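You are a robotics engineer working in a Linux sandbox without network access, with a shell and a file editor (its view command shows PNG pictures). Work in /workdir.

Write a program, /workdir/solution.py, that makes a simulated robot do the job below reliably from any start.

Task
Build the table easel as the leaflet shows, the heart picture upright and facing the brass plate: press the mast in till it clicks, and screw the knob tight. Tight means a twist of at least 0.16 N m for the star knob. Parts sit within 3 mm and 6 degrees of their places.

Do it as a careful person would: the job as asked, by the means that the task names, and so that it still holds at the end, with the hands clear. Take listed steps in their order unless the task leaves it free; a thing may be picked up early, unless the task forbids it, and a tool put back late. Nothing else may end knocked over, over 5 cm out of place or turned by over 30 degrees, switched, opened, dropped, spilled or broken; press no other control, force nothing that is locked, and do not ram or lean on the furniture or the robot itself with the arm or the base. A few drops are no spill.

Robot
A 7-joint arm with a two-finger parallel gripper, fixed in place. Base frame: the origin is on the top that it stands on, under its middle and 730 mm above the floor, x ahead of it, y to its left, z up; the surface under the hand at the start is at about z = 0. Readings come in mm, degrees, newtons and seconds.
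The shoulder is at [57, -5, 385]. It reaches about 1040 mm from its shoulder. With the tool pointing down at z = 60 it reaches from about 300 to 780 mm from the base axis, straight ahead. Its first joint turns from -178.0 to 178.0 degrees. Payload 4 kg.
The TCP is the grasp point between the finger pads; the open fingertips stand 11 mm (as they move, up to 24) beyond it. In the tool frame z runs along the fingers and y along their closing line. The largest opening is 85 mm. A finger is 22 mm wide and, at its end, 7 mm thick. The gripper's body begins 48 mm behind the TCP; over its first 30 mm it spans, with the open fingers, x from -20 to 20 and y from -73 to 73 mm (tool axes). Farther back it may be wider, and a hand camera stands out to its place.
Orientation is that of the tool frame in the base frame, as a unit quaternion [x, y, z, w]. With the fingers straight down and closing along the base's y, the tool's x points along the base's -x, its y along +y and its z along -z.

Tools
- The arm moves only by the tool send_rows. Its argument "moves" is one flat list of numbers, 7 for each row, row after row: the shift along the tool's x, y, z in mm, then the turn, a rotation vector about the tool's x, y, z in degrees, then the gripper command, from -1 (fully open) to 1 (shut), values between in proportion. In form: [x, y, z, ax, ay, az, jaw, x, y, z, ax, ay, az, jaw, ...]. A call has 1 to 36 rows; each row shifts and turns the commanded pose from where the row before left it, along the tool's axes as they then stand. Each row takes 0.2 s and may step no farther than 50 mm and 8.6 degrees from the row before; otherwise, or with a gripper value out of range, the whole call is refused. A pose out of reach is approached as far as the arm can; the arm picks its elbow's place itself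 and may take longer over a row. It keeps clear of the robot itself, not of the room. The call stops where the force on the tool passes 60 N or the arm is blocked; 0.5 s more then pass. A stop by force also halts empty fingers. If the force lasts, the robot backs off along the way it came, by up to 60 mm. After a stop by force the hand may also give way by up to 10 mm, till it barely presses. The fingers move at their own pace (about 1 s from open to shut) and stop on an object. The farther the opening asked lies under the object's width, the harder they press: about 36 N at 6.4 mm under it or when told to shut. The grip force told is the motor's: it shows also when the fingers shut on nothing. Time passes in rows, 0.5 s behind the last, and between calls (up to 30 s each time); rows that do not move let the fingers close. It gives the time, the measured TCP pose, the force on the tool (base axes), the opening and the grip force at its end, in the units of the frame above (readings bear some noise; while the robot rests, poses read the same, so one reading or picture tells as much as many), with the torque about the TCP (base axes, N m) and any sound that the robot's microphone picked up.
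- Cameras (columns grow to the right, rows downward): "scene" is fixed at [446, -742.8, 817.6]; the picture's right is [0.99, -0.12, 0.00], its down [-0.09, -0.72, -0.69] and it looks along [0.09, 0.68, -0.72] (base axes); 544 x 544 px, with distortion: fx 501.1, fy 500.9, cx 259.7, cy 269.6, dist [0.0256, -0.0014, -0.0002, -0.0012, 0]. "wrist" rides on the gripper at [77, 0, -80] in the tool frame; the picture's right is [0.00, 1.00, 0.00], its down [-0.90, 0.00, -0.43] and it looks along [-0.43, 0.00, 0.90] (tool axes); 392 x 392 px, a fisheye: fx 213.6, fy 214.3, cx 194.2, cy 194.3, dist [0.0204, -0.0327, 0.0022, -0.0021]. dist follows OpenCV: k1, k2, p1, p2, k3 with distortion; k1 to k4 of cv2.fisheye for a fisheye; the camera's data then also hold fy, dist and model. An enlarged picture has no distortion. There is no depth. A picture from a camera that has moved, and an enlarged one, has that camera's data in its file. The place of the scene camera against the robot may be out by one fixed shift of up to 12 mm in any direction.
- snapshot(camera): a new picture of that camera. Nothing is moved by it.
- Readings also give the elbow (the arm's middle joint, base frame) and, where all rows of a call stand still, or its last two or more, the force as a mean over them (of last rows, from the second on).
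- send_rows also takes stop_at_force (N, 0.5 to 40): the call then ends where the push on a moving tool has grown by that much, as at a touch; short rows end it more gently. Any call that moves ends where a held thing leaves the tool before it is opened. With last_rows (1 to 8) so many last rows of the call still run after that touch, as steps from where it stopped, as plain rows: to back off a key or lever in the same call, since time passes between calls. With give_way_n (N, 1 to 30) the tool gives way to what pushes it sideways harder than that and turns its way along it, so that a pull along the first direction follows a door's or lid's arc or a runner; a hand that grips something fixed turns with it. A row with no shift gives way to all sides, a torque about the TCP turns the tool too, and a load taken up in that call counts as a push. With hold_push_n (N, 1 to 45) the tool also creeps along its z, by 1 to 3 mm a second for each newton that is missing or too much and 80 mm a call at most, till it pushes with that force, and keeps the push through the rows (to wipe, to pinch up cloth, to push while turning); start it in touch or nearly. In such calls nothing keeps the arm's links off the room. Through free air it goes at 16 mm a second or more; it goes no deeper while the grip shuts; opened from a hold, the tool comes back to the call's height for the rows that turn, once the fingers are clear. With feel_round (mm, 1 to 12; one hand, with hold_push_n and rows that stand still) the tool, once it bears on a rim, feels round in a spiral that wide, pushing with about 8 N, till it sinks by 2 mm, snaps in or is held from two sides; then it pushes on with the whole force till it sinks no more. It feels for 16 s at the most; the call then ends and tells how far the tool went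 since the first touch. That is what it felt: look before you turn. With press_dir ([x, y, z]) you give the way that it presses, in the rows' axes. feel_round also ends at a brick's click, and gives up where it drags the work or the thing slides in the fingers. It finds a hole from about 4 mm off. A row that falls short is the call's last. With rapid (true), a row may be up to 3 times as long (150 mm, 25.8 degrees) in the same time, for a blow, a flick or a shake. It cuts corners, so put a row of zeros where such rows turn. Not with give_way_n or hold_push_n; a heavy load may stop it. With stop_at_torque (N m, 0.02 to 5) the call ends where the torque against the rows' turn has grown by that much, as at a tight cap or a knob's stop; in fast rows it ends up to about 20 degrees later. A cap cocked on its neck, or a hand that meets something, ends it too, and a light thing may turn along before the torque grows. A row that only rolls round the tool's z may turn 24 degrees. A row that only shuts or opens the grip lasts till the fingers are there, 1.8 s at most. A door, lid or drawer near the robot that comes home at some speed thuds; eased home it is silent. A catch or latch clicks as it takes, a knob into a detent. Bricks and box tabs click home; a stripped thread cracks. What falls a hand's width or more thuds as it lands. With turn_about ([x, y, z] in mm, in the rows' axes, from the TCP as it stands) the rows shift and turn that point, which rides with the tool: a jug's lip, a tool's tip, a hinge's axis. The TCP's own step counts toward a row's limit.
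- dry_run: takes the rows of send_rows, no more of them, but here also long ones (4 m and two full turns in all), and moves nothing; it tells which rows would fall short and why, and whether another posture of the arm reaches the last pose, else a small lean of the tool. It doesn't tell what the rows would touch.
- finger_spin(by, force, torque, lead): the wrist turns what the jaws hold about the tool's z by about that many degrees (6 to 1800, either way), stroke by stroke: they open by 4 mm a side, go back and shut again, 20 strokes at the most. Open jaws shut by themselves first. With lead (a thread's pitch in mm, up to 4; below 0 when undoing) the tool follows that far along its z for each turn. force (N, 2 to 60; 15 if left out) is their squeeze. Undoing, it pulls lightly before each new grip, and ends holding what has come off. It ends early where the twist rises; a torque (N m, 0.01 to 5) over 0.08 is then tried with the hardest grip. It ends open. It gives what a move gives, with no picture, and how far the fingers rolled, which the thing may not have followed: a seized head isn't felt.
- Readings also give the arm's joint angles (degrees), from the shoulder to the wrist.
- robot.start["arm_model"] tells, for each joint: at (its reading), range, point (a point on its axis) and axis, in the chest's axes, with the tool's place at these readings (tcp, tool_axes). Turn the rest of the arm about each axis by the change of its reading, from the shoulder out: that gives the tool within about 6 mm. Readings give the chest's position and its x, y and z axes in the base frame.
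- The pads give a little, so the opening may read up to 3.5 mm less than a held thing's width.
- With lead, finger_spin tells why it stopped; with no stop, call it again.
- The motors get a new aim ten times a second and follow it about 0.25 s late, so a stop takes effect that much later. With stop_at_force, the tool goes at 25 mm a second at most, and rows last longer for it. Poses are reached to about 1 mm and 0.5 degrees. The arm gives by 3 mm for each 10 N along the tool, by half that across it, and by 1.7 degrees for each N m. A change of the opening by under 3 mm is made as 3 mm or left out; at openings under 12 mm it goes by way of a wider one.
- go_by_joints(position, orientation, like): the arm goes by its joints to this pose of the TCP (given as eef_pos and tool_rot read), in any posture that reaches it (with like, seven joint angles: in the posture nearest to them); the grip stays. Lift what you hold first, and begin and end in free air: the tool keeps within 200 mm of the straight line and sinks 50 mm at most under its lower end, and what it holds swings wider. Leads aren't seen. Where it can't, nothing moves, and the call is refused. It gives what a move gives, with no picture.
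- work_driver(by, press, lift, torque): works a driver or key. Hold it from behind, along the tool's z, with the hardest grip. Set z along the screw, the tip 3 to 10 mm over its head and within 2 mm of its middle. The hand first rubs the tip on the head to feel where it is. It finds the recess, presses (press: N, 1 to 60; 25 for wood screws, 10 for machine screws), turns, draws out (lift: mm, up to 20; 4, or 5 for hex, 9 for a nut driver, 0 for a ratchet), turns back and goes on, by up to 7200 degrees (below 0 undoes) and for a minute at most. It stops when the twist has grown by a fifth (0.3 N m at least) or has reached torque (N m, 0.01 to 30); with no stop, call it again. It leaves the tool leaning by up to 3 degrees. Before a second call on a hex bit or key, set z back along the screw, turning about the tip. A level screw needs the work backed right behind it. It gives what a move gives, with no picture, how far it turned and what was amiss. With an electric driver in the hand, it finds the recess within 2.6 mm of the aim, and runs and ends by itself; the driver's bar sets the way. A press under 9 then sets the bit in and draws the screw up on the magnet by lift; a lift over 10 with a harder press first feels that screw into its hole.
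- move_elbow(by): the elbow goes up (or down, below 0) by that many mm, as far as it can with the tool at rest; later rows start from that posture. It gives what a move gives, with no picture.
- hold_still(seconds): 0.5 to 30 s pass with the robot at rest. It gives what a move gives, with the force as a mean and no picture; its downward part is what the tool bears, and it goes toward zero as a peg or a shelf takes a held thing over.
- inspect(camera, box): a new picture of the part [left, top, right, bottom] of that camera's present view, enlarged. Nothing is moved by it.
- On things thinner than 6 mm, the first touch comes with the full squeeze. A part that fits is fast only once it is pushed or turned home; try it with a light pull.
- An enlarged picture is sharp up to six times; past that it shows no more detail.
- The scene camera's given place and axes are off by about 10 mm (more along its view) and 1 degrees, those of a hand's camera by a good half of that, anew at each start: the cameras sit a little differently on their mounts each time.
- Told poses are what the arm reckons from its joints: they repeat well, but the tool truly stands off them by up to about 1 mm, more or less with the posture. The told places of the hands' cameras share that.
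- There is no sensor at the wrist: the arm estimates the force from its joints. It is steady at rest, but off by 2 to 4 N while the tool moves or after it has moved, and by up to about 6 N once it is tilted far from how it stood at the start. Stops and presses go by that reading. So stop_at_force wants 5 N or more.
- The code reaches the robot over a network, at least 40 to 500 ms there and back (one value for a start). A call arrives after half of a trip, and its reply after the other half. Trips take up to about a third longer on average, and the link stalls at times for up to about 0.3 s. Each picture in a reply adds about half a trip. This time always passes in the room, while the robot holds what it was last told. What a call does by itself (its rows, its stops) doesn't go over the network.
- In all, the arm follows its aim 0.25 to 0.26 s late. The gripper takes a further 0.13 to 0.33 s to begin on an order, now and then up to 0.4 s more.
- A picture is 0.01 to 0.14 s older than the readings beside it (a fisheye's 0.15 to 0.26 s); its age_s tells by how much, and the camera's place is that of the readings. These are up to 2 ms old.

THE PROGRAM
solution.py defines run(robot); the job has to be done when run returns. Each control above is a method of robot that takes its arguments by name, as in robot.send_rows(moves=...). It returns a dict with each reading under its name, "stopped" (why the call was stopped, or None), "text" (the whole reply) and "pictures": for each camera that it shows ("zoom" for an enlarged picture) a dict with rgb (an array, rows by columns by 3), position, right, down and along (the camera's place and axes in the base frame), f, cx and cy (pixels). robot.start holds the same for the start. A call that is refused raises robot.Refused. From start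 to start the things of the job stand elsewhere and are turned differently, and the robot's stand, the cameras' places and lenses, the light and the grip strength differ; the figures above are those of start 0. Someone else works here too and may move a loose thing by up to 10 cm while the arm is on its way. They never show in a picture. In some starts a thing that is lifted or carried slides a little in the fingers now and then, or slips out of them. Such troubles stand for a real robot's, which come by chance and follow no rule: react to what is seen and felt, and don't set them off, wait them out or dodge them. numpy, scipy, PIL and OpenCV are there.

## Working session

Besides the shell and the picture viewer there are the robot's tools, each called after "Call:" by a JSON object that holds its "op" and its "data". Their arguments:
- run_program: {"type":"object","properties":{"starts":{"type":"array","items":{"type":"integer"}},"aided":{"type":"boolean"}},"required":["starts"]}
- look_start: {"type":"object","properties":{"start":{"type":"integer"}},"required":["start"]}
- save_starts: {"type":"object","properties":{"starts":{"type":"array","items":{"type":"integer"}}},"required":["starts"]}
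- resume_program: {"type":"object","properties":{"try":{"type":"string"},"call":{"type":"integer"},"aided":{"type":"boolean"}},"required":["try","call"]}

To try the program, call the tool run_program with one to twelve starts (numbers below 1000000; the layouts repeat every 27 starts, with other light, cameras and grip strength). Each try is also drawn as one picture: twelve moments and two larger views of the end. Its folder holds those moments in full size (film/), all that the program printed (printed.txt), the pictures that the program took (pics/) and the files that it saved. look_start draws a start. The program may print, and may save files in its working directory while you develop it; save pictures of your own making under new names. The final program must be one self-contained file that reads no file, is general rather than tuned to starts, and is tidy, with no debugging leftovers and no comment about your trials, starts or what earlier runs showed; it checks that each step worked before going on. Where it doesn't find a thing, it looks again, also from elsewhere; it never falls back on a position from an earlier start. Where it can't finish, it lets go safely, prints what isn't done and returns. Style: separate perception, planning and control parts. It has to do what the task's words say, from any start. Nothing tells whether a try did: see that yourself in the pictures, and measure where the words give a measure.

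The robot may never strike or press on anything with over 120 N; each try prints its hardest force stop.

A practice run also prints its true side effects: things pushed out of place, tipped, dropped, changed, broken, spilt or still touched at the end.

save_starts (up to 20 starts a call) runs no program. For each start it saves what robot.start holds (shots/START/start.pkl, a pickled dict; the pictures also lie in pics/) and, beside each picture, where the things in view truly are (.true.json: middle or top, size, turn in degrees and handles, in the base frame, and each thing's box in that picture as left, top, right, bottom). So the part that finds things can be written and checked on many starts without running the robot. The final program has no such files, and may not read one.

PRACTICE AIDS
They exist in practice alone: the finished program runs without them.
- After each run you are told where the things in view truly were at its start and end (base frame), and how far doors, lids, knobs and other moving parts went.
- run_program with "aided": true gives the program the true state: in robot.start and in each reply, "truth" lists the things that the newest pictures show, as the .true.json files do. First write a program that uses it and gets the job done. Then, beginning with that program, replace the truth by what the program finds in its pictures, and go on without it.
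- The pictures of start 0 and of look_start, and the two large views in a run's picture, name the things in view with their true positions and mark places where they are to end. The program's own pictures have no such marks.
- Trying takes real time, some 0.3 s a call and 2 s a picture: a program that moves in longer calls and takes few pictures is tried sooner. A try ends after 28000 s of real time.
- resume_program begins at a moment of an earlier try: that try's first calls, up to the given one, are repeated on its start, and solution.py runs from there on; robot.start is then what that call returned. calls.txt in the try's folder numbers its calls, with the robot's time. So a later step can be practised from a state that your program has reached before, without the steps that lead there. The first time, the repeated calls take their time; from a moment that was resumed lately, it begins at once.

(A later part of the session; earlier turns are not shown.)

```bash
cd /workdir && wc -l src/*.py && cat src/a_base.py src/b_shapes.py
```

```text
   113 src/a_base.py
   314 src/b_shapes.py
   340 src/c_vision.py
    92 src/d_arm.py
   141 src/e_scene.py
   237 src/f_grasps.py
   115 src/f_righting.py
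   145 src/g_body.py
   282 src/h_eyes.py
   298 src/i_job.py
  2077 total
"""Builds the table easel: mast, ledge, heart picture, top holder and star knob, in this order.

Lengths are in mm and angles in degrees; poses are 4 x 4 matrices in the base frame.
"""
import collections
import contextlib
import functools
import itertools

import cv2
import numpy as np
from scipy.ndimage import minimum_filter
from scipy.optimize import least_squares
from scipy.spatial.transform import Rotation

# ======================================================================================
# Geometry
# ======================================================================================

X, Y, Z = np.eye(3)


def unit(v):
    v = np.asarray(v, float)
    return v / np.maximum(np.linalg.norm(v, axis=-1, keepdims=True), 1e-12)


def pose(rotation=np.eye(3), position=(0, 0, 0)):
    rotation, position = np.asarray(rotation, float), np.asarray(position, float)
    out = np.zeros(np.broadcast_shapes(rotation.shape[:-2], position.shape[:-1]) + (4, 4))
    out[..., :3, :3], out[..., :3, 3], out[..., 3, 3] = rotation, position, 1
    return out


def shift(x=0.0, y=0.0, z=0.0):
    return pose(position=(x, y, z))


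def turn(axis, degrees):
    vectors = np.multiply.outer(np.asarray(degrees, float), axis)
    return pose(Rotation.from_rotvec(vectors, degrees=True).as_matrix())


def from_vector(v):
    """The pose for a shift and a rotation vector."""
    v = np.asarray(v, float)
    return pose(Rotation.from_rotvec(v[..., 3:], degrees=True).as_matrix(), v[..., :3])


def to_vector(t):
    return np.concatenate([t[..., :3, 3], Rotation.from_matrix(t[..., :3, :3]).as_rotvec(degrees=True)], -1)


def inverse(t):
    back = np.swapaxes(t[..., :3, :3], -1, -2)
    return pose(back, -(back @ t[..., :3, 3:])[..., 0])


def apply(t, points):
    """Carries points by one pose, or by each of a stack of poses."""
    points = np.asarray(points, float)
    if points.ndim == 1:
        return t[..., :3, :3] @ points + t[..., :3, 3]
    return points @ np.swapaxes(t[..., :3, :3], -1, -2) + t[..., None, :3, 3]


def gap(a, b):
    """The distance and the angle between two poses."""
    v = to_vector(inverse(a) @ b)
    return np.linalg.norm(v[..., :3], axis=-1), np.linalg.norm(v[..., 3:], axis=-1)


def angle(a, b):
    return np.degrees(np.arccos(np.clip(np.sum(unit(a) * unit(b), -1), -1, 1)))


def heading(degrees):
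    return np.array([np.cos(np.radians(degrees)), np.sin(np.radians(degrees)), 0.0])


def azimuth(v):
    return np.degrees(np.arctan2(v[..., 1], v[..., 0]))


def frame(z, y, origin=(0, 0, 0)):
    """The pose with this z axis and, as nearly as can be, this y axis."""
    z = unit(z)
    x = unit(np.cross(y, z))
    return pose(np.stack([x, np.cross(z, x), z], -1), origin)


def levelled(t, height):
    """The pose without its tilt, and at this height."""
    return shift(*t[:2, 3], height) @ turn(Z, azimuth(t[:3, 0]))


def between(a, b, parts):
    """Poses on the straight way from a to b."""
    parts = np.asarray(parts, float)[:, None]
    return a @ from_vector(parts * to_vector(inverse(a) @ b))


def glide(a, b, long_way=False):
    """Poses in small steps from a to b, turning about the vertical the short way or the long way round."""
    *_, z, w = Rotation.from_matrix((b @ inverse(a))[:3, :3]).as_quat()
    yaw = (np.degrees(2 * np.arctan2(z, w)) + 180) % 360 - 180
    yaw -= np.copysign(360, yaw) * long_way
    unturned = pose((turn(Z, -yaw) @ b)[:3, :3], b[:3, 3])
    distance, tilt = gap(a, unturned)
    count = np.ceil(max(distance / 25, np.hypot(yaw, tilt) / 6) - 1e-6)
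    parts = np.arange(1, count + 1) / max(count, 1)
    straight = between(a, unturned, parts)
    return pose((turn(Z, yaw * parts) @ straight)[:, :3, :3], straight[:, :3, 3])


# ======================================================================================
# The things: each in its own frame, with z up from its underside and its front to -y.
# A box is (x0, x1, y0, y1, z0, z1).
# ======================================================================================

def loop(corners):
    corners = np.array(corners, float)
    return list(np.stack([corners, np.roll(corners, -1, 0)], 1))


def outline(x0, x1, y0, y1, z):
    return loop([(x0, y0, z), (x1, y0, z), (x1, y1, z), (x0, y1, z)])


def ring(radius, z, sides=8, lobes=0.0):
    return loop([heading(a) * (radius - lobes * np.cos(np.radians(6 * a))) + z * Z
                 for a in np.arange(sides) * 360 / sides])


def wires(box):
    low, high = outline(*box[:5]), outline(*box[:4], box[5])
    return low + high + [np.array([a[0], b[0]]) for a, b in zip(low, high)]


def mouth(x0, x1, y0, y1, z, bevel):
    """The two rims of a bevelled hole; a bevel below 0 is that of a hole in an underside."""
    b = abs(bevel)
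    return outline(x0 - b, x1 + b, y0 - b, y1 + b, z) + outline(x0, x1, y0, y1, z - bevel)


def carve(box, *holes):
    """Boxes that fill what the holes leave of a box."""
    pieces = [box]
    for hole in holes:
        whole, pieces = pieces, []
        for rest in map(list, whole):
            if any(rest[k] >= hole[k + 1] or rest[k + 1] <= hole[k] for k in (0, 2, 4)):
                pieces.append(rest)
                continue
            for k in (0, 2, 4):
                pieces += [rest[:k] + [a, b] + rest[k + 2:]
                           for a, b in ((rest[k], hole[k]), (hole[k + 1], rest[k + 1])) if a < b]
                rest[k:k + 2] = max(rest[k], hole[k]), min(rest[k + 1], hole[k + 1])
    return pieces


def skin(box, spacing, faces_only=False):
    """Points all over a box."""
    low, high = np.array(box[::2], float), np.array(box[1::2], float)
    ticks = [np.r_[0, (np.arange(n) + 0.5) / n, 1] for n in np.ceil((high - low) / spacing)]
    grid = np.stack(np.meshgrid(*ticks), -1).reshape(-1, 3)
    sides = np.isin(grid, (0, 1)).sum(1)
    return low + (high - low) * grid[sides == 1 if faces_only else sides >= 1]


def behind(boxes, eye, points):
    """Which of the points the boxes hide from the eye."""
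    ray = (points - eye)[:, None] + 1e-9
    a, b = (boxes[:, ::2] + 0.3 - eye) / ray, (boxes[:, 1::2] - 0.3 - eye) / ray
    enter, leave = np.minimum(a, b).max(2), np.maximum(a, b).min(2)
    return ((enter < leave) & (enter < 1) & (leave > 0)).any(1)


def along(edges, spacing):
    """Evenly spread points on edges, with the directions and the indices of their edges."""
    spans = edges[:, 1] - edges[:, 0]
    lengths = np.linalg.norm(spans, axis=1)
    ends = np.cumsum(lengths / spacing)
    at = np.arange(0.5, ends[-1])
    k = np.searchsorted(ends, at)
    return edges[k, 1] - spans[k] * ((ends[k] - at) / (lengths / spacing)[k])[:, None], unit(spans[k]), k


class Shape:
    """A rigid form: the boxes that it fills, its edges, and its colours as (material, box) pairs.

    It looks the same at so many turns about its z axis.
    """

    def __init__(self, name, boxes, edges=(), paint=(), turns=1):
        self.turns = turns
        self.name, self.boxes, self.edges, self.paint = name, np.array(boxes, float), list(edges), list(paint)
        self.low, self.high = self.boxes[:, ::2].min(0), self.boxes[:, 1::2].max(0)
        self.middle, self.radius = (self.low + self.high) / 2, np.linalg.norm(self.high - self.low) / 2
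        self.corners = np.array(list(itertools.product(*zip(self.low, self.high))))

    def joined(self, other, offset=(0, 0, 0)):
        """This shape with another one fixed to it."""
        sides = np.repeat(offset, 2)
        return Shape(self.name, [*self.boxes, *(other.boxes + sides)], self.edges + [e + offset for e in other.edges],
                     self.paint + [(material, box + sides) for material, box in other.paint], self.turns)

    def hides(self, eye, points):
        return behind(self.boxes, eye, points)

    def points(self):
        return np.unique(np.vstack([skin(box, 12) for box in self.boxes]).round(), axis=0)

    def focus(self):
        """The middle of the edges."""
        ends = np.vstack(self.edges)
        return (ends.min(0) + ends.max(0)) / 2

    def marks(self):
        """A sparse likeness: points on edges, their directions, coloured spots and their materials."""
        edges = np.array(self.edges)
        points, directions, _ = along(edges, np.linalg.norm(edges[:, 1] - edges[:, 0], axis=1).sum() / 140)
        spots, materials = [], []
        for material in dict.fromkeys(m for m, _ in self.paint):
            some = np.vstack([skin(box, self.radius / 6, True) for m, box in self.paint if m == material])
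            some = some[np.any([~behind(self.boxes, self.middle + 2000 * d, some) for d in (X, -X, Y, -Y, Z, -Z)], 0)]
            spots += list(np.random.default_rng(0).permutation(some)[:30])
            materials += [list(MATERIALS).index(material)] * (len(spots) - len(materials))
        return points, directions, np.array(spots), np.array(materials)

    def sight(self):
        """Which marks show well, by the elevation and the azimuth of the eye in steps of 10 degrees."""
        points = np.vstack([self.marks[0], self.marks[2]])
        eyes = [[turn(Z, a)[:3, :3] @ turn(Y, -e)[:3, 0] for a in range(-175, 180, 10)] for e in range(-85, 90, 10)]
        table = np.array([[~self.hides(self.focus + 9 * self.radius * e, points) for e in row] for row in eyes])
        return minimum_filter(table, (3, 3, 1), mode=("nearest", "wrap", "nearest"))


class Thing:
    """A shape at a pose."""

    def __init__(self, shape, at):
        self.shape, self.pose = shape, at

    @property
    def middle(self):
        return apply(self.pose, self.shape.middle)

    @property
    def corners(self):
        return apply(self.pose, self.shape.corners)

    def hides(self, eye, points):
        back = inverse(self.pose)
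        return self.shape.hides(apply(back, eye), apply(back, points))

    def distance(self, points):
        """How far the nearest of the points is from the thing, if that is under 50 mm."""
        points = points[np.linalg.norm(points - self.middle, axis=1) < self.shape.radius + 50]
        local, boxes = apply(inverse(self.pose), points)[:, None], self.shape.boxes
        out = np.maximum(boxes[:, ::2] - local, local - boxes[:, 1::2])
        return (np.linalg.norm(np.maximum(out, 0), axis=2) + np.minimum(out.max(2), 0)).min(initial=50)


def block(name, material, box):
    return Shape(name, [box], wires(box), [(material, box)])


def foot_shape():
    slab, top, plate = (-89.6, 89.6, -59.6, 59.6, 0, 26), (-40, 40, -18, 40, 26, 52), (-30, 30, -50, -34, 25, 26.8)
    wood = carve(top, (-12.3, 12.3, 11.7, 28.3, 30, 52))
    edges = wires(slab) + wires(top) + outline(*plate[:4], 26.7) + mouth(-11.3, 11.3, 12.7, 27.3, 52, 1.5)
    paint = [("walnut", box) for box in wood] + [("granite", slab), ("yellow", plate)]
    return Shape("foot", [slab, plate] + wood, edges, paint)


def mast_shape():
    body = (-11, 11, -7, 7, 0, 162)
    edges = wires(body) + outline(-9, 9, -5, 5, 164) + ring(3.3, 172)
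    paint = [("beech", (*body[:4], z - 1, z + 1)) for z in (3, 10, 60, 105, 150)]
    return Shape("mast", [body, (-9, 9, -5, 5, 161, 164), (-3, 3, -3, 3, 163, 172)], edges, paint, 2)


def ledge_shape():
    body = (-70, 70, -26.4, 26.4, 0, 18)
    wood = carve(body, (-12.4, 12.4, 2.1, 18.9, 0, 18), (-60, 60, -21, -2.2, 12, 18))
    edges = (wires(body) + mouth(-11.4, 11.4, 3.1, 17.9, 18, 1.5) + mouth(-11.4, 11.4, 3.1, 17.9, 0, -1.5)
             + mouth(-59.2, 59.2, -20.1, -3.1, 18, 1.5) + outline(-59.2, 59.2, -20.1, -3.1, 12))
    return Shape("ledge", wood, edges, [("beech", box) for box in wood])


def picture_shape():
    """Seen edge-on, only its corners and the joints of its frame tell where it is, so these count thrice."""
    body = (-58.5, 58.5, -8, 8, 0, 117)
    corners = [(-58.5, 0), (58.5, 0), (58.5, 117), (-58.5, 117)]
    joints = [(-58.5, 9), (49.5, 0), (58.5, 108), (-49.5, 117)]
    edges = [np.array([(x, -8, z), (x, 8, z)]) for x, z in corners + joints] * 3
    for y in (-8, 8):
        edges += loop([(x, y, z) for x, z in corners])
        edges += loop([(-49.5, y, 9), (49.5, y, 9), (49.5, y, 108), (-49.5, y, 108)])
    paint = [("beech", box) for box in carve(body, (-49.5, 49.5, -8, 8, 9, 108))] + [("yellow", (-49, 49, 7, 8, 9, 108))]
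    for row, keys in enumerate((".#.#.", "#####", "#####", ".###.", "..#..")):
        for column, key in enumerate(keys):
            x, z = 19.8 * (column - 2), 58.5 + 19.8 * (2 - row)
            paint.append(("red" if key == "#" else "white", (x - 1, x + 1, -8, -7, z - 1, z + 1)))
    return Shape("picture", [body], edges, paint)


def holder_shape():
    wood = carve((-28, 28, -26.5, 26.5, 0, 18), (-12.6, 12.6, 1.9, 19.1, 0, 18), (-28, 28, -21, -2.2, 0, 6))
    side = [(-26.5, 18), (-26.5, 0), (-22.1, 0), (-20.1, 2), (-20.1, 6), (-3.1, 6), (-3.1, 2), (-1.1, 0),
            (26.5, 0), (26.5, 18)]
    edges = loop([(-28, *p) for p in side]) + loop([(28, *p) for p in side])
    edges += [np.array([(-28, *p), (28, *p)]) for p in side]
    edges += mouth(-11.4, 11.4, 3.1, 17.9, 18, 2) + mouth(-11.4, 11.4, 3.1, 17.9, 0, -2)
    return Shape("top holder", wood, edges, [("walnut", box) for box in wood])


class KnobShape(Shape):
    """The knob's upper rim is rounded and glossy, so it shows as an edge on the far side only."""

    RIM = 20

    def __init__(self):
        star = [(-x, x, -y, y, 8, 21) for x, y in ((13.5, 8), (9, 11), (3, 15))]
        edges = ring(15.3, 8, 24, 1.1) + ring(15.1, self.RIM, 24, 1.1) + ring(8.7, 0, 12)
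        super().__init__("star knob", star + [(-6.5, 6.5, -6.5, 6.5, 0, 9)], edges, [("black", box) for box in star], 6)

    def hides(self, eye, points):
        near_rim = (np.abs(points[:, 2] - self.RIM) < 0.01) & (np.sum(((eye - points) * points)[:, :2], 1) > 0)
        return super().hides(eye, points) | near_rim & (eye[2] > self.RIM)


def leaflet_shape():
    """The card lies in the frame's xy plane; steps below it enclose its prop."""
    card = (-210, 210, 0, 305, -2, 0)
    prop = [(-209, 209, 0.6 * (d + 42), 305 - 1.2 * d, -d - 42, -d) for d in (1, 42, 83, 124)]
    edges = outline(*card[:4], 0) + [np.array([(x, 8, 0), (x, 268, 0)]) for x in (-101, 0, 101)]
    edges += [np.array([(-202, y, 0), (202, y, 0)]) for y in (137, 268)]
    paper = [(0, 200, 272, 298), (-180, -150, 215, 260), (-85, -65, 185, 260), (105, 195, 95, 115), (-75, 90, 110, 128)]
    paint = [("white", (*patch, -0.2, 0)) for patch in paper] + [("print", (112, 190, 38, 86, -0.2, 0))]
    return Shape("leaflet", [card] + prop, edges, paint)


@functools.lru_cache(None)
def hand_shape(opening):
    """The gripper with its cameras, in the tool's frame."""
    pad = opening / 2
    tip = fingertip(opening)
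    finger = [(-11, 11, pad, pad + 7, tip - 38, tip), (-8.5, 8.5, pad + 6, pad + 14, tip - 40, tip - 4),
              (-15, 15, pad + 2, pad + 27, tip - 52, tip - 34), (-20, 20, 0.72 * pad + 1, pad + 32, -49, tip - 42)]
    body = [(-20, 20, -75, 75, -98, -48), (-32, 32, -42, 42, -107, -70), (-42, 42, -42, 42, -200, -106),
            (-57, -32, -18, 18, -125, -86), (62, 100, -15, 15, -121, -87), (34, 81, -48, 48, -173, -142)]
    return Shape("hand", finger + [(x0, x1, -y1, -y0, z0, z1) for x0, x1, y0, y1, z0, z1 in finger] + body)


CAMERA = np.array([77, 0, -80])


def fingertip(opening):
    """How far the fingers reach beyond the TCP; they swing on links 57 mm long."""
    return np.sqrt(57.15 ** 2 - (opening / 2 - 5.6) ** 2) - 33.15


# The ranges of log(red / green), of log(green / blue) and of log(brightness / brightness of the picture).
MATERIALS = {
    "beech": ((0.15, 0.45), (0.30, 0.80), (-1.2, 1.0)),
    "walnut": ((0.20, 0.60), (0.10, 0.40), (-2.0, -0.3)),
    "granite": ((-0.08, 0.15), (-0.08, 0.15), (-1.2, 0.3)),
    "yellow": ((0.00, 0.45), (0.45, 3.00), (-1.2, 1.0)),
    "red": ((0.45, 3.00), (-0.30, 0.40), (-2.0, 0.3)),
    "white": ((-0.08, 0.15), (-0.08, 0.15), (-0.4, 1.5)),
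    "black": ((-0.08, 0.15), (-0.12, 0.10), (-3.0, -0.6)),
    "print": ((-0.08, 0.60), (-0.08, 0.80), (-3.0, -0.5)),
    "felt": ((-0.30, 0.00), (-0.05, 0.25), (-1.5, 0.3)),
}

FOOT, MAST, LEDGE, PICTURE, HOLDER, KNOB = (
    make() for make in (foot_shape, mast_shape, ledge_shape, picture_shape, holder_shape, KnobShape))
LEAFLET, LEAFLET_LEAN = leaflet_shape(), turn(X, 59)
MAT = Shape("mat", [(-125, 125, -120, 120, 0, 9)], outline(-125, 125, -120, 120, 9), [("felt", (-125, 125, -120, 120, 8, 9))], 2)
RACKS = {MAST: block("stand", "beech", (-25, 25, -20, 20, 0, 24)),
         PICTURE: block("rails", "beech", (-40, 40, 8.9, 21, 0, 20)).joined(block("", "beech", (-40, 40, -21, -8.9, 0, 20)))}

# The order of the leaflet: each part's seat in the foot's frame, the part that it goes on or in, and how far above
# its seat it first meets that (entry) and has passed the bevels (neck).
Step = collections.namedtuple("Step", "seat base entry neck")
STEPS = {MAST: Step(shift(0, 20, 30), FOOT, 22, 20.5),
         LEDGE: Step(shift(0, 9.5, 52), MAST, 150, 138.5),
         PICTURE: Step(shift(0, -2.1, 64), LEDGE, 6, 4.5),
         HOLDER: Step(shift(0, 9.5, 175), MAST, 27, 15),
         KNOB: Step(shift(0, 20, 201.5), MAST, 1, None)}


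@functools.lru_cache(None)
def easel_shape(*parts):
    """The foot with these parts in their seats."""
    return easel_shape(*parts[:-1]).joined(parts[-1], STEPS[parts[-1]].seat[:3, 3]) if parts else FOOT


# The ways that a part can lie; the first is upright.
SIDES = [np.eye(4), turn(X, 90), turn(X, -90), turn(X, 180), turn(Y, 90), turn(Y, -90)]
RESTS = {FOOT: SIDES[:1], MAST: [SIDES[0], SIDES[1], SIDES[4]], LEDGE: SIDES, PICTURE: SIDES, HOLDER: SIDES,
         KNOB: [SIDES[0], SIDES[3], SIDES[1], turn(X, 47)]}


def turned_about(pivot, axis, count):
    """So many turns about an axis through the pivot, both as they are and after a half turn about the other of y and z."""
    return np.array([shift(*pivot) @ turn(Y + Z - axis, flip) @ turn(axis, roll) @ shift(*-np.array(pivot))
                     for flip in (0, 180) for roll in np.arange(count) * 360 / count])


# The ways that a part fills nearly the same space; the first is the right one.
LIKES = {MAST: turned_about((0, 0, 82), Z, 1), LEDGE: turned_about(LEDGE.middle, Z, 2),
         PICTURE: turned_about(PICTURE.middle, Y, 4), HOLDER: turned_about(HOLDER.middle, Z, 4)}

# What lies behind the table, in the frame of the leaflet's front edge.
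WALL = Shape("wall", [(-1500, 1500, 390, 900, -700, 1500)])

# The robot's own plate, column and post.
POST = np.array([-65, 165])
PEDESTAL = Thing(Shape("pedestal", [(-125, 125, -150, 235, 0, 105), (5, 115, -55, 55, 0, 440),
                                    (POST[0] - 40, POST[0] + 40, POST[1] - 40, POST[1] + 40, 0, 1100)]), np.eye(4))
```

```bash
cd /workdir && cat src/c_vision.py src/d_arm.py
```

```text
# ======================================================================================
# Perception
# ======================================================================================

def blur(image, sigma):
    return cv2.GaussianBlur(np.float32(image), (0, 0), sigma)


def lookup(image, pixels):
    pixels = np.asarray(pixels, np.float32)
    return cv2.remap(image, pixels[..., 0], pixels[..., 1], cv2.INTER_LINEAR, borderMode=cv2.BORDER_REPLICATE)


class View:
    """An enlarged picture of the wrist camera."""

    def __init__(self, picture, hand, mount):
        self.rgb, self.size, self.hand = picture["rgb"], len(picture["rgb"]), hand
        self.lens = np.array([[picture["f"], 0, picture["cx"]], [0, picture["f"], picture["cy"]], [0, 0, 1]])
        red, green, blue = np.moveaxis(blur(self.rgb, 0.7), 2, 0)
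        self.tone = np.dstack([(red + green + blue) / 3, 1.5 * (red - green), 1.5 * (green - blue)])
        self.settle(mount, hand)

    def settle(self, mount, *covers):
        """Sets how the camera sat on the hand, and blanks out the things that cover the view."""
        self.pose, self.fields = self.hand.pose @ mount, {}
        self.open = np.pad(np.ones((self.size - 6, self.size - 6), np.float32), 3)
        for thing in covers:
            for box in thing.shape.boxes:
                points = apply(inverse(self.pose) @ thing.pose, skin(box, 25))
                points = points[points[:, 2] > 15] @ self.lens.T
                if len(points):
                    cv2.fillConvexPoly(self.open, cv2.convexHull((points[:, :2] / points[:, 2:]).astype(np.int32)), 0)

    def project(self, points):
        """The pixels of points, and how many pixels a millimetre spans there."""
        p = apply(inverse(self.pose), points) @ self.lens.T
        depth = np.maximum(p[..., 2], 1)
        return p[..., :2] / depth[..., None], self.lens[0, 0] / depth

    def shows(self, points, margin=0.0):
        pixels, scale = self.project(points)
        return np.abs(pixels - self.size / 2).max(-1) < self.size / 2 + margin * np.minimum(scale, 5)

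    def likeness(self):
        """How much each pixel looks like each material."""
        red, green, blue = np.moveaxis(np.log(blur(self.rgb, 1.2) + 12), 2, 0)
        bright = (red + green + blue) / 3
        colours = np.dstack([red - green, green - blue, bright - np.percentile(bright, 85)])
        likeness = np.zeros((len(MATERIALS), self.size, self.size), np.float16)
        for k, (low, high) in enumerate(np.float32(list(MATERIALS.values())).swapaxes(1, 2)):
            inside = np.minimum(colours - low, high - colours) / np.float32([0.08, 0.1, 0.4])
            likeness[k] = np.clip(1 + inside, 0, 1).prod(-1)
        likeness[list(MATERIALS).index("yellow"), blur(self.rgb, 2).min(2) > GLARE] = 1
        return likeness

    def field(self, scale):
        """The way that edges run (as a doubled angle) within about so many pixels, and whether a pixel counts."""
        level = int(np.clip(round(2 * np.log2(scale)), 0, 10))
        if level not in self.fields:
            scale = 2 ** (level / 2)
            tone = blur(self.tone, 0.2 + scale / 8)
            dy, dx = np.gradient(tone, axis=(0, 1)) / (tone[..., :1] + 30)
            xx, yy, xy = (dx * dx).sum(2), (dy * dy).sum(2), (dx * dy).sum(2)
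            way = np.dstack([yy - xx, -2 * xy]) * (self.open / (xx + yy + FAINT ** 2))[..., None]
            way = (blur(way, scale) - 0.7 * blur(way, 3 * scale)) * (1 + 0.8 * scale)
            way /= np.sqrt(0.5 + (way ** 2).sum(2, keepdims=True))
            self.fields = dict(list(self.fields.items())[-1:])
            self.fields[level] = np.float32(np.dstack([way, self.open]))
        return self.fields[level]

    def rate(self, shape, poses, slack, shown=True):
        """For a stack of poses: the evidence of edges within the slack and of colours; the share and the amount in sight."""
        points, directions, spots, materials = shape.marks
        n, local = len(points), inverse(self.pose) @ poses
        eye = unit(inverse(local)[:, :3, 3] - shape.focus)
        facing = shape.sight[(np.degrees(np.arcsin(eye[:, 2])) / 10.01 + 9).astype(int), (azimuth(eye) / 10.01 + 18).astype(int)]
        m = (self.lens @ local[:, :3]).astype(np.float32).swapaxes(0, 1).reshape(-1, 4)
        u, v, depth = (m[:, :3] @ np.float32(np.vstack([points, spots]).T) + m[:, 3:]).reshape(3, len(poses), -1)
        depth = np.maximum(depth, 1)
        u, v = u / depth, v / depth
        du, dv, dz = (m[:, :3] @ np.float32(directions.T)).reshape(3, len(poses), -1)
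        du, dv = du - u[:, :n] * dz, dv - v[:, :n] * dz
        length = np.sqrt(du * du + dv * dv) + 1e-3
        field = cv2.remap(self.field(slack * self.lens[0, 0] / depth[:, 0].mean()), u, v, cv2.INTER_LINEAR)
        counted = facing * shown * field[..., 2]
        edge = (counted[:, :n] * (field[:, :n, 0] * (du * du - dv * dv) + field[:, :n, 1] * 2 * du * dv) / length).sum(1)
        whole = (facing[:, :n] * length).sum(1) + 1
        share = (counted[:, :n] * length).sum(1) / whole
        rows, columns = (np.clip(w[:, n:], 0, self.size - 1).astype(int) for w in (v, u))
        colour = (self.likeness[materials, rows, columns] * counted[:, n:]).sum(1) / (counted[:, n:].sum(1) + 0.5)
        return np.array([edge / whole, colour * share, share, whole * share / self.lens[0, 0]])


FAINT, GLARE = 0.03, 215


def hidden(view, things, points):
    return np.any([thing.hides(view.pose[:3, 3], points) for thing in things], 0)


def traced(view, at, points, directions, things):
    """Which points on a shape's edges show past the things; and their pixels, tangents and pixels per millimetre."""
    pixels, scale = view.project(apply(at, points))
    tangents = view.project(apply(at, points + directions))[0] - pixels
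    keep = (lookup(view.open, pixels[None])[0] > 0.9) & (np.linalg.norm(tangents, axis=1) > 0.2 * scale)
    keep &= ~hidden(view, things, apply(at, points))
    return keep, pixels[keep], tangents[keep], scale[keep]


def tones_across(view, pixels, normals, offsets):
    """The tones at offsets along the normals, each as a mean along the edge."""
    grid = pixels[:, None, None] + offsets[:, None, None] * normals[:, None, None]
    grid = grid + np.arange(-4, 5)[:, None] * (normals @ [[0, 1], [-1, 0]])[:, None, None]
    return lookup(view.tone, grid.reshape(len(pixels), -1, 2)).reshape(len(pixels), len(offsets), -1, 3).mean(2)


def proof(view, thing, others):
    """By how many millimetres a thing's edges that show boldly outweigh those that don't."""
    _, pixels, tangents, scale = traced(view, thing.pose, *along(np.array(thing.shape.edges), 1)[:2], [thing, *others])
    if not len(pixels):
        return 0.0
    offsets = np.add.outer(np.array([-1, 1]) * max(1, 0.35 * scale.mean()), np.array([-0.4, 0, 0.4]) * scale.mean())
    tones = tones_across(view, pixels, unit(tangents) @ [[0, 1], [-1, 0]], offsets.ravel())
    bold = np.linalg.norm(tones[:, :3] - tones[:, 3:], axis=2).max(1) / (tones[..., 0].mean(1) + 30) / (2 * FAINT)
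    return np.sum((bold ** 3 - 1) / (bold ** 3 + 1) * np.linalg.norm(tangents, axis=1) / scale)


def find_edges(view, pixels, normals, slack):
    """How far along the normals the picture's edges lie from these pixels, and how clear they are."""
    reach = np.ceil(2.5 * slack) + 1
    across = np.arange(-reach, reach + 0.1, 0.5)
    profile = tones_across(view, pixels, normals, across)
    steep = 2 * np.linalg.norm(np.gradient(profile, axis=1), axis=2) / (profile[..., :1].mean(1) + 30)
    peaks = (steep[:, 1:-1] >= steep[:, :-2]) & (steep[:, 1:-1] > steep[:, 2:])
    k = np.argmax(peaks * np.sqrt(steep[:, 1:-1]) * np.exp(-0.5 * (across[1:-1] / slack) ** 2), 1)
    rows = np.arange(len(pixels))
    a, b, c = (steep[rows, k + j] for j in range(3))
    offsets = across[k + 1] + 0.25 * np.clip((a - c) / np.minimum(a - 2 * b + c, -1e-9), -1, 1)
    return offsets, np.minimum(b / FAINT, 1) * peaks[rows, k]


def fit(views, things, others, spread, start=None, axes=np.eye(3)):
    """Lays the edges of things that move as one onto those in the views.

    The first thing is believed to be at its pose within the spread (along the axes, and about them at its middle).
    Returns its best pose and how firmly the views hold that (as an inverse covariance).
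    """
    believed = pose(axes, things[0].middle)
    members = [(thing.shape, inverse(believed) @ thing.pose) for thing in things]
    now = believed if start is None else start @ inverse(members[0][1])
    edges = np.vstack([apply(at, np.array(shape.edges)) for shape, at in members])
    prior, firmness = np.diag(1 / np.square(spread)), np.zeros((6, 6))
    for slack in (3, 2, 1.5, 1.2, 1):
        slopes, misses, weights = [np.zeros((0, 6))], [[]], [[]]
        for view in views:
            points, directions, owners = along(edges, 8 / view.project(now[:3, 3])[1].clip(0.2, 8))
            covers = others + [Thing(shape, now @ at) for shape, at in members]
            keep, pixels, tangents, scale = traced(view, now, points, directions, covers)
            if keep.any():
                points, normals = points[keep], unit(tangents) @ [[0, 1], [-1, 0]]
                moves = [view.project(apply(now, points + 0.01 * axis))[0] - pixels for axis in (X, Y, Z)]
                pull = 100 * np.einsum("kij,ij->ik", moves, normals)
                offsets, clear = find_edges(view, pixels, normals, slack)
                slopes.append(np.c_[pull, np.radians(np.cross(points, pull))])
                misses.append(offsets)
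                shared = np.bincount(owners[keep])[owners[keep]] * (0.05 + (0.12 * scale) ** 2)
                weights.append(clear ** 2 / (slack ** 2 + shared))
        slopes, misses, weights = np.vstack(slopes), np.concatenate(misses), np.concatenate(weights)
        step, drift = np.zeros(6), to_vector(inverse(believed) @ now)
        for _ in range(4):
            weighted = slopes.T * weights / (1 + ((misses - slopes @ step) / (0.6 * slack)) ** 2)
            firmness = weighted @ slopes
            step = np.linalg.solve(firmness + prior, weighted @ misses - prior @ drift)
        now = now @ from_vector(step)
    return now @ members[0][1], firmness


def evidence(views, shape, poses, slack, others=()):
    """How well the views show the shape at each of a stack of poses (from about 0 to 1), and on how much edge.

    What the others hide is reckoned for the first pose.
    """
    sums, middles = np.zeros((4, len(poses))), apply(poses, shape.middle)
    for view in views:
        shown = ~hidden(view, others, apply(poses[0], np.vstack(shape.marks[::2])))
        near = np.flatnonzero(view.shows(middles, 0.8 * shape.radius))
        near = near[np.argsort(view.project(middles[near])[1])]
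        for k in range(0, len(near), 1500):
            sums[:, near[k:k + 1500]] += view.rate(shape, poses[near[k:k + 1500]], slack, shown)
    edge, colour = sums[0] / np.hypot(sums[2], 0.6), sums[1] / (sums[2] + 0.01)
    return edge * np.minimum(0.3 + 0.7 * colour, 2 * colour), sums[3]


def score(*arguments):
    return evidence(*arguments)[0]


def distinct(shape, poses, scores, apart, count):
    """The indices of the best poses that differ by more than a distance."""
    order = np.argsort(-scores)[:3000]
    corners, chosen = apply(poses[order], shape.corners[[0, 3, 5]]), []
    while len(order) and len(chosen) < count:
        chosen.append(order[0])
        keep = np.linalg.norm(corners - corners[0], axis=2).max(1) > apart
        order, corners = order[keep], corners[keep]
    return chosen


def climb(views, shape, seeds, spread, slack, others=(), axes=np.eye(3), doubt=lambda poses: 0):
    """Improves poses by random steps that shrink from the spread on."""
    random = np.random.default_rng(0)
    finest = 1.2 / max(view.project(apply(seeds[0], shape.middle))[1].clip(0.2, 8) for view in views)
    size = 1.0
    while True:
        steps = random.normal(size=(max(40, 500 // len(seeds)), 6)) * spread * size
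        steps[0] = 0
        pivots = pose(axes, apply(seeds, shape.middle))[:, None]
        tries = pivots @ from_vector(steps) @ inverse(pivots) @ seeds[:, None]
        every = tries.reshape(-1, 4, 4)
        scores = (score(views, shape, every, max(slack * size, finest), others) - doubt(every)).reshape(len(seeds), -1)
        seeds, scores = tries[np.arange(len(seeds)), scores.argmax(1)], scores.max(1)
        seeds = seeds[distinct(shape, seeds, scores, slack, max(4, int(0.7 * len(seeds))))]
        size *= 0.75
        if slack * size < 0.6 * finest:
            return seeds


def resting(shape, rest):
    """The pose of a shape that lies in this way with its middle over the origin."""
    return shift(*-apply(rest, shape.middle)[:2], -apply(rest, shape.points)[:, 2].min()) @ rest


def lay_out(views, shape, rest, sites, step):
    """Poses of a shape at rest on the sites, at all turns; sites that show none of its colours are left out."""
    rest = resting(shape, rest)
    middles, likely = sites + apply(rest, shape.middle), np.zeros(len(sites), bool)
    for view in views:
        pixels, scale = view.project(middles)
        near = view.shows(middles, shape.radius / 2)
        if near.any():
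            tint = view.likeness[np.unique(shape.marks[3])].max(0) * view.open
            tint = blur(tint, min(30, shape.radius * np.median(scale[near]) / 5))
            likely[near] |= tint[tuple(pixels[near].astype(int).clip(0, view.size - 1).T[::-1])] > 0.15
    span = 360 / shape.turns if angle(rest[:3, 2], Z) < 1 else 360
    across = np.linalg.norm(np.ptp(apply(rest, shape.corners), axis=0)[:2])
    count = int(np.ceil(np.radians(span) * across / 2.4 / step))
    turns = np.float32(turn(Z, np.arange(count) * span / count) @ rest)
    return (np.float32(pose(position=sites[likely]))[:, None] @ turns).reshape(-1, 4, 4)


def search(views, shape, rests, ground, centre, radius, hints=(), others=(), tilt=5, doubt=lambda poses: 0):
    """The best score and pose of a shape within the radius: flat on the ground or, if clearly so, off it by some tilt."""
    step = 3 + 0.12 * np.prod(shape.high - shape.low) ** (1 / 3)
    ticks = np.arange(-radius, radius + 1, step)
    sites = np.stack(np.meshgrid(centre[0] + ticks, centre[1] + ticks, 0.0), -1).reshape(-1, 3)
    sites = sites[np.linalg.norm((sites - centre)[:, :2], axis=1) <= radius]
    sites = np.unique(np.vstack([sites + np.outer(heights, Z) for heights in np.atleast_2d(ground(sites))]), axis=0)
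    flat, merits = np.zeros((0, 4, 4)), np.zeros(0)
    for rest in rests:
        laid = lay_out(views, shape, rest, sites, step)
        for some in np.array_split(laid, len(laid) // 100000 + 1) if len(laid) else ():
            flat, merits = np.r_[flat, some], np.r_[merits, score(views, shape, some, 0.6 * step) - doubt(some)]
            best = np.argsort(-merits)[:3000]
            flat, merits = flat[best], merits[best]
    if not len(flat):
        return 0.0, None
    flat = flat[distinct(shape, flat, merits, 2 * step, 40)]
    found, swing = [], np.degrees(step / shape.radius) / 2
    for seeds, sag, lean in [(flat, 0, 0)] + [(np.array([*hints, *flat]), 2, tilt)] * (tilt > 0):
        spread = np.array([step / 2, step / 2, sag, lean, lean, swing])
        for at in climb(views, shape, seeds, spread, 0.6 * step, doubt=doubt):
            at = fit(views, [Thing(shape, at)], list(others), (5, 5, 0.6 + sag, 0.15 + lean, 0.15 + lean, 3))[0]
            clash = any(thing.distance(apply(at, shape.points)) < -9 for thing in others if thing.shape not in RACKS.values())
            found.append((at, np.sum(doubt(at[None])) + 0.04 * (lean > 0) + 0.08 * (clash and shape in STEPS)))
    return best_of(views, shape, *zip(*found), 0.5, others)


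def best_of(views, shape, poses, doubts, slack, others):
    """The score and pose of the best fit; of two that fit alike, the one that accounts for more edge is better."""
    merits, amounts = np.hstack([evidence(views, shape, at[None], slack, others) for at in poses])
    best = np.argmax(merits * (amounts / (amounts.max() + 1e-9)) ** LENGTH - doubts)
    return merits[best] - doubts[best], poses[best]


LENGTH = 0.4


def which_way(view, thing, others, favour):
    """The pose of a part, of those that fill the same space, that its edges prove best; the given one has a favour."""
    poses = [fit([view], [Thing(thing.shape, at)], others, (1, 1, 0.6, 0.5, 0.5, 1))[0] for at in thing.pose @ LIKES[thing.shape]]
    return poses[np.argmax([proof(view, Thing(thing.shape, at), others) + favour * (k == 0) for k, at in enumerate(poses)])]


def turned_from(shape, last):
    """A doubt against poses that are turned over from the last one known."""
    return lambda poses: 0.12 * (shape.turns == 1) * (gap(last, poses)[1] > 70)


def find_held(view, cargo, others=()):
    """The best score and pose of a part between the pads; it may have slid along them or swung about their axis."""
    shape, hand, axes = cargo.shape, view.hand, view.hand.pose[:3, :3]
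    fingers = [Thing(Shape("pads", hand.shape.boxes[[0, 1, 4, 5]]), hand.pose), *others]
    pads, spin = hand.pose @ shift(z=hand.shape.high[2] - 8), 10 * (shape is KNOB)
    slides = [(x, 0, z, 0, swing, 0) for x in range(-12, 13, 3) for z in range(-9, 16, 3) for swing in range(-45, 46, 3)]
    seeds = pads @ from_vector([np.zeros(6), *slides]) @ inverse(pads) @ cargo.pose
    if shape in (LEDGE, PICTURE, HOLDER):
        level = unit(np.cross(axes[:, 1], Z))
        seeds = np.r_[seeds, pose(position=np.arange(-1.6, 1.6, 0.03)[:, None] * shape.radius * level) @ cargo.pose]

    def doubt(poses):
        spine = shape.corners * ((0, 0, 1) if spin else 1)
        moved = np.linalg.norm(apply(poses, spine) - apply(cargo.pose, spine), axis=2).mean(1)
        return 0.025 * np.sqrt(moved.clip(0, 16)) + 0.0008 * spin * angle(poses[:, :3, 2], cargo.pose[:3, 2]).clip(0, 12)

    seeds = seeds[distinct(shape, seeds, score([view], shape, seeds, 2, fingers) - doubt(seeds), 4, 12)]
    seeds = climb([view], shape, np.array([cargo.pose, *seeds]), np.array((1.5, 0, 1.5, 0, 1.5, spin)), 2, fingers, axes)
    seeds = [*seeds, *(shift(z=-sag) @ cargo.pose for sag in (0, 1.5, 3, 4.5, 6))]
    spread = (1.5, 0.4, 1.5, 0.06, 0.6 if spin else 1.5, 0.06 + spin)
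    found = np.array([fit([view], [Thing(shape, at)], fingers, spread, axes=axes)[0] for at in seeds])
    return best_of([view], shape, found, doubt(found), 0.3, fingers)


def true_mount(told, sightings, foot):
    """How the camera truly sits on the hand, from views of the foot; also the foot's pose and the worst misfit."""
    def misfits(x):
        mount, where = told @ from_vector(x[:6]), foot.pose @ from_vector(x[6:])
        out = [x[:6] / (6, 6, 8, 0.7, 0.7, 0.7), where[2, 3:], np.degrees(where[:2, 2]) / 0.1]
        for view, seen, firmness in sightings:
            seen = Thing(FOOT, view.hand.pose @ mount @ inverse(view.pose) @ seen)
            off = np.r_[apply(where, FOOT.middle) - seen.middle, to_vector(where @ inverse(seen.pose))[3:]]
            doubt = np.linalg.inv(firmness + 1e-3 * np.eye(6)) + np.diag(np.square([0.4, 0.4, 0.4, 0.1, 0.1, 0.1]))
            out.append(np.linalg.solve(np.linalg.cholesky(doubt), off))
        return np.concatenate(out)

    best = least_squares(misfits, np.zeros(12))
    return told @ from_vector(best.x[:6]), foot.pose @ from_vector(best.x[6:]), np.abs(best.fun).max()


# ======================================================================================
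# Planning
# ======================================================================================

class Arm:
    """Forward and inverse kinematics, from the model that the robot gives of itself."""

    def __init__(self, start):
        model, chest = start["arm_model"], np.array(start["chest position"])
        self.points, self.axes = np.array(model["point"]) + chest, unit(model["axis"])
        self.tool = pose(Rotation.from_matrix(np.array(model["tool_axes"]).T).as_matrix(), model["tcp"] + chest)
        self.limits = np.array(model["range"])
        points, axes, self.tool = (v[0] for v in self.chain(-np.array([model["at"]])))
        self.points, self.axes = points, axes
        self.upper, self.fore = np.diff(points[[1, 3, 5], 2])
        self.wrist = self.tool[2, 3] - points[5, 2]
        self.shoulder = np.array([*points[0, :2], points[1, 2]])

    def chain(self, q):
        """Each joint's point and axis, and the tool's pose, for a stack of postures."""
        t, points, axes = np.tile(np.eye(4), (len(q), 1, 1)), [], []
        for point, axis, value in zip(self.points, self.axes, q.T):
            points.append(apply(t, point))
            axes.append(t[:, :3, :3] @ axis)
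            step = turn(axis, value)
            step[:, :3, 3] = point - step[:, :3, :3] @ point
            t = t @ step
        return np.stack(points, 1), np.stack(axes, 1), t @ self.tool

    def guess(self, tools):
        """Postures with the elbow up, for an arm without sideways offsets."""
        reach = tools[:, :3, 3] - self.wrist * tools[:, :3, 2] - self.shoulder
        cosine = (np.sum(reach ** 2, 1) - self.upper ** 2 - self.fore ** 2) / (2 * self.upper * self.fore)
        elbow = np.arccos(np.clip(cosine, -0.9, 0.99))
        pitch = np.arctan2(np.hypot(reach[:, 0], reach[:, 1]), reach[:, 2])
        pitch -= np.arctan2(self.fore * np.sin(elbow), self.upper + self.fore * np.cos(elbow))
        q = np.zeros((len(tools), 7))
        q[:, 0], q[:, 1], q[:, 3] = azimuth(reach), np.degrees(pitch), np.degrees(elbow)
        m = inverse(turn(Z, q[:, 0]) @ turn(Y, q[:, 1] + q[:, 3])) @ tools @ inverse(self.tool)
        q[:, 4] = -np.degrees(np.arctan2(m[:, 1, 2], m[:, 0, 2]))
        q[:, 5] = np.degrees(np.arccos(np.clip(m[:, 2, 2], -1, 1)))
        q[:, 6] = -np.degrees(np.arctan2(m[:, 2, 1], -m[:, 2, 0]))
        return q

    def refine(self, q, tools, free, rounds):
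        """Turns the free joints of postures toward a stack of tool poses; also gives the degrees to spare (below 0: none)."""
        q = q.copy()
        for _ in range(rounds):
            points, axes, now = self.chain(q)
            error = np.c_[tools[:, :3, 3] - now[:, :3, 3], 5 * to_vector(tools @ inverse(now))[:, 3:]]
            slope = np.concatenate([np.radians(np.cross(axes, now[:, None, :3, 3] - points)), 5 * axes], 2)[:, free]
            step = np.linalg.solve(slope @ slope.swapaxes(1, 2) + 0.01 * np.eye(len(free)), slope @ error[..., None])[..., 0]
            q[:, free] += step / np.maximum(1, np.abs(step).max(1, keepdims=True) / 25)
        q = (q + 180) % 360 - 180
        return q, np.where(np.linalg.norm(error, axis=1) < 1, self.spare(q, points), -99)

    def spare(self, q, points):
        """About how many degrees postures keep from joint limits and from the robot's post."""
        limits = np.minimum(q - self.limits[:, 0], self.limits[:, 1] - q).min(1)
        forearm = np.linspace(points[:, 3, :2], points[:, 5, :2], 6)
        return np.minimum(limits, (np.linalg.norm(forearm - POST, axis=2).min(0) - 148) / 2)

    def solve(self, tools, swivel):
        """Postures with this swivel of the elbow, and the degrees to spare, also against a straight elbow or wrist."""
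        q = self.guess(tools)
        q[:, 2] = swivel
        q, spare = self.refine(q, tools, [0, 1, 3, 4, 5, 6], 8)
        return q, np.min([spare, q[:, 3] - 14, q[:, 5] - 8], 0)

    def track(self, posture, paths):
        """The postures in which the arm follows paths from a posture, and the least degrees to spare."""
        postures, least = [np.tile(posture, (len(paths), 1))], np.inf
        for tools in paths.swapaxes(0, 1):
            q, spare = self.refine(postures[-1], tools, list(range(7)), 4)
            postures.append(q)
            least = np.minimum(least, np.minimum(spare, q[:, 3] - 6))
        return np.stack(postures[1:], 1), least

    def reach(self, paths):
        """For each path of tool poses: its postures with the best swivel of the elbow, and the degrees to spare."""
        postures, best = np.zeros(paths.shape[:2] + (7,)), np.full(len(paths), -99.0)
        wrists = np.linalg.norm(paths[..., :3, 3] - self.wrist * paths[..., :3, 2] - self.shoulder, axis=-1)
        for swivel in (0, 25, -25, 50, -50):
            todo = np.flatnonzero((best < 15) & (wrists.max(1) < self.upper + self.fore))
            if len(todo):
                q, spare = self.solve(paths[todo].reshape(-1, 4, 4), swivel)
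                q, spare = q.reshape(len(todo), -1, 7), spare.reshape(len(todo), -1).min(1)
                better = (spare > best[todo] + 3) & (np.abs(np.diff(q, axis=1)).max((1, 2), initial=0) < 70)
                postures[todo[better]], best[todo[better]] = q[better], spare[better]
        return postures, best
```

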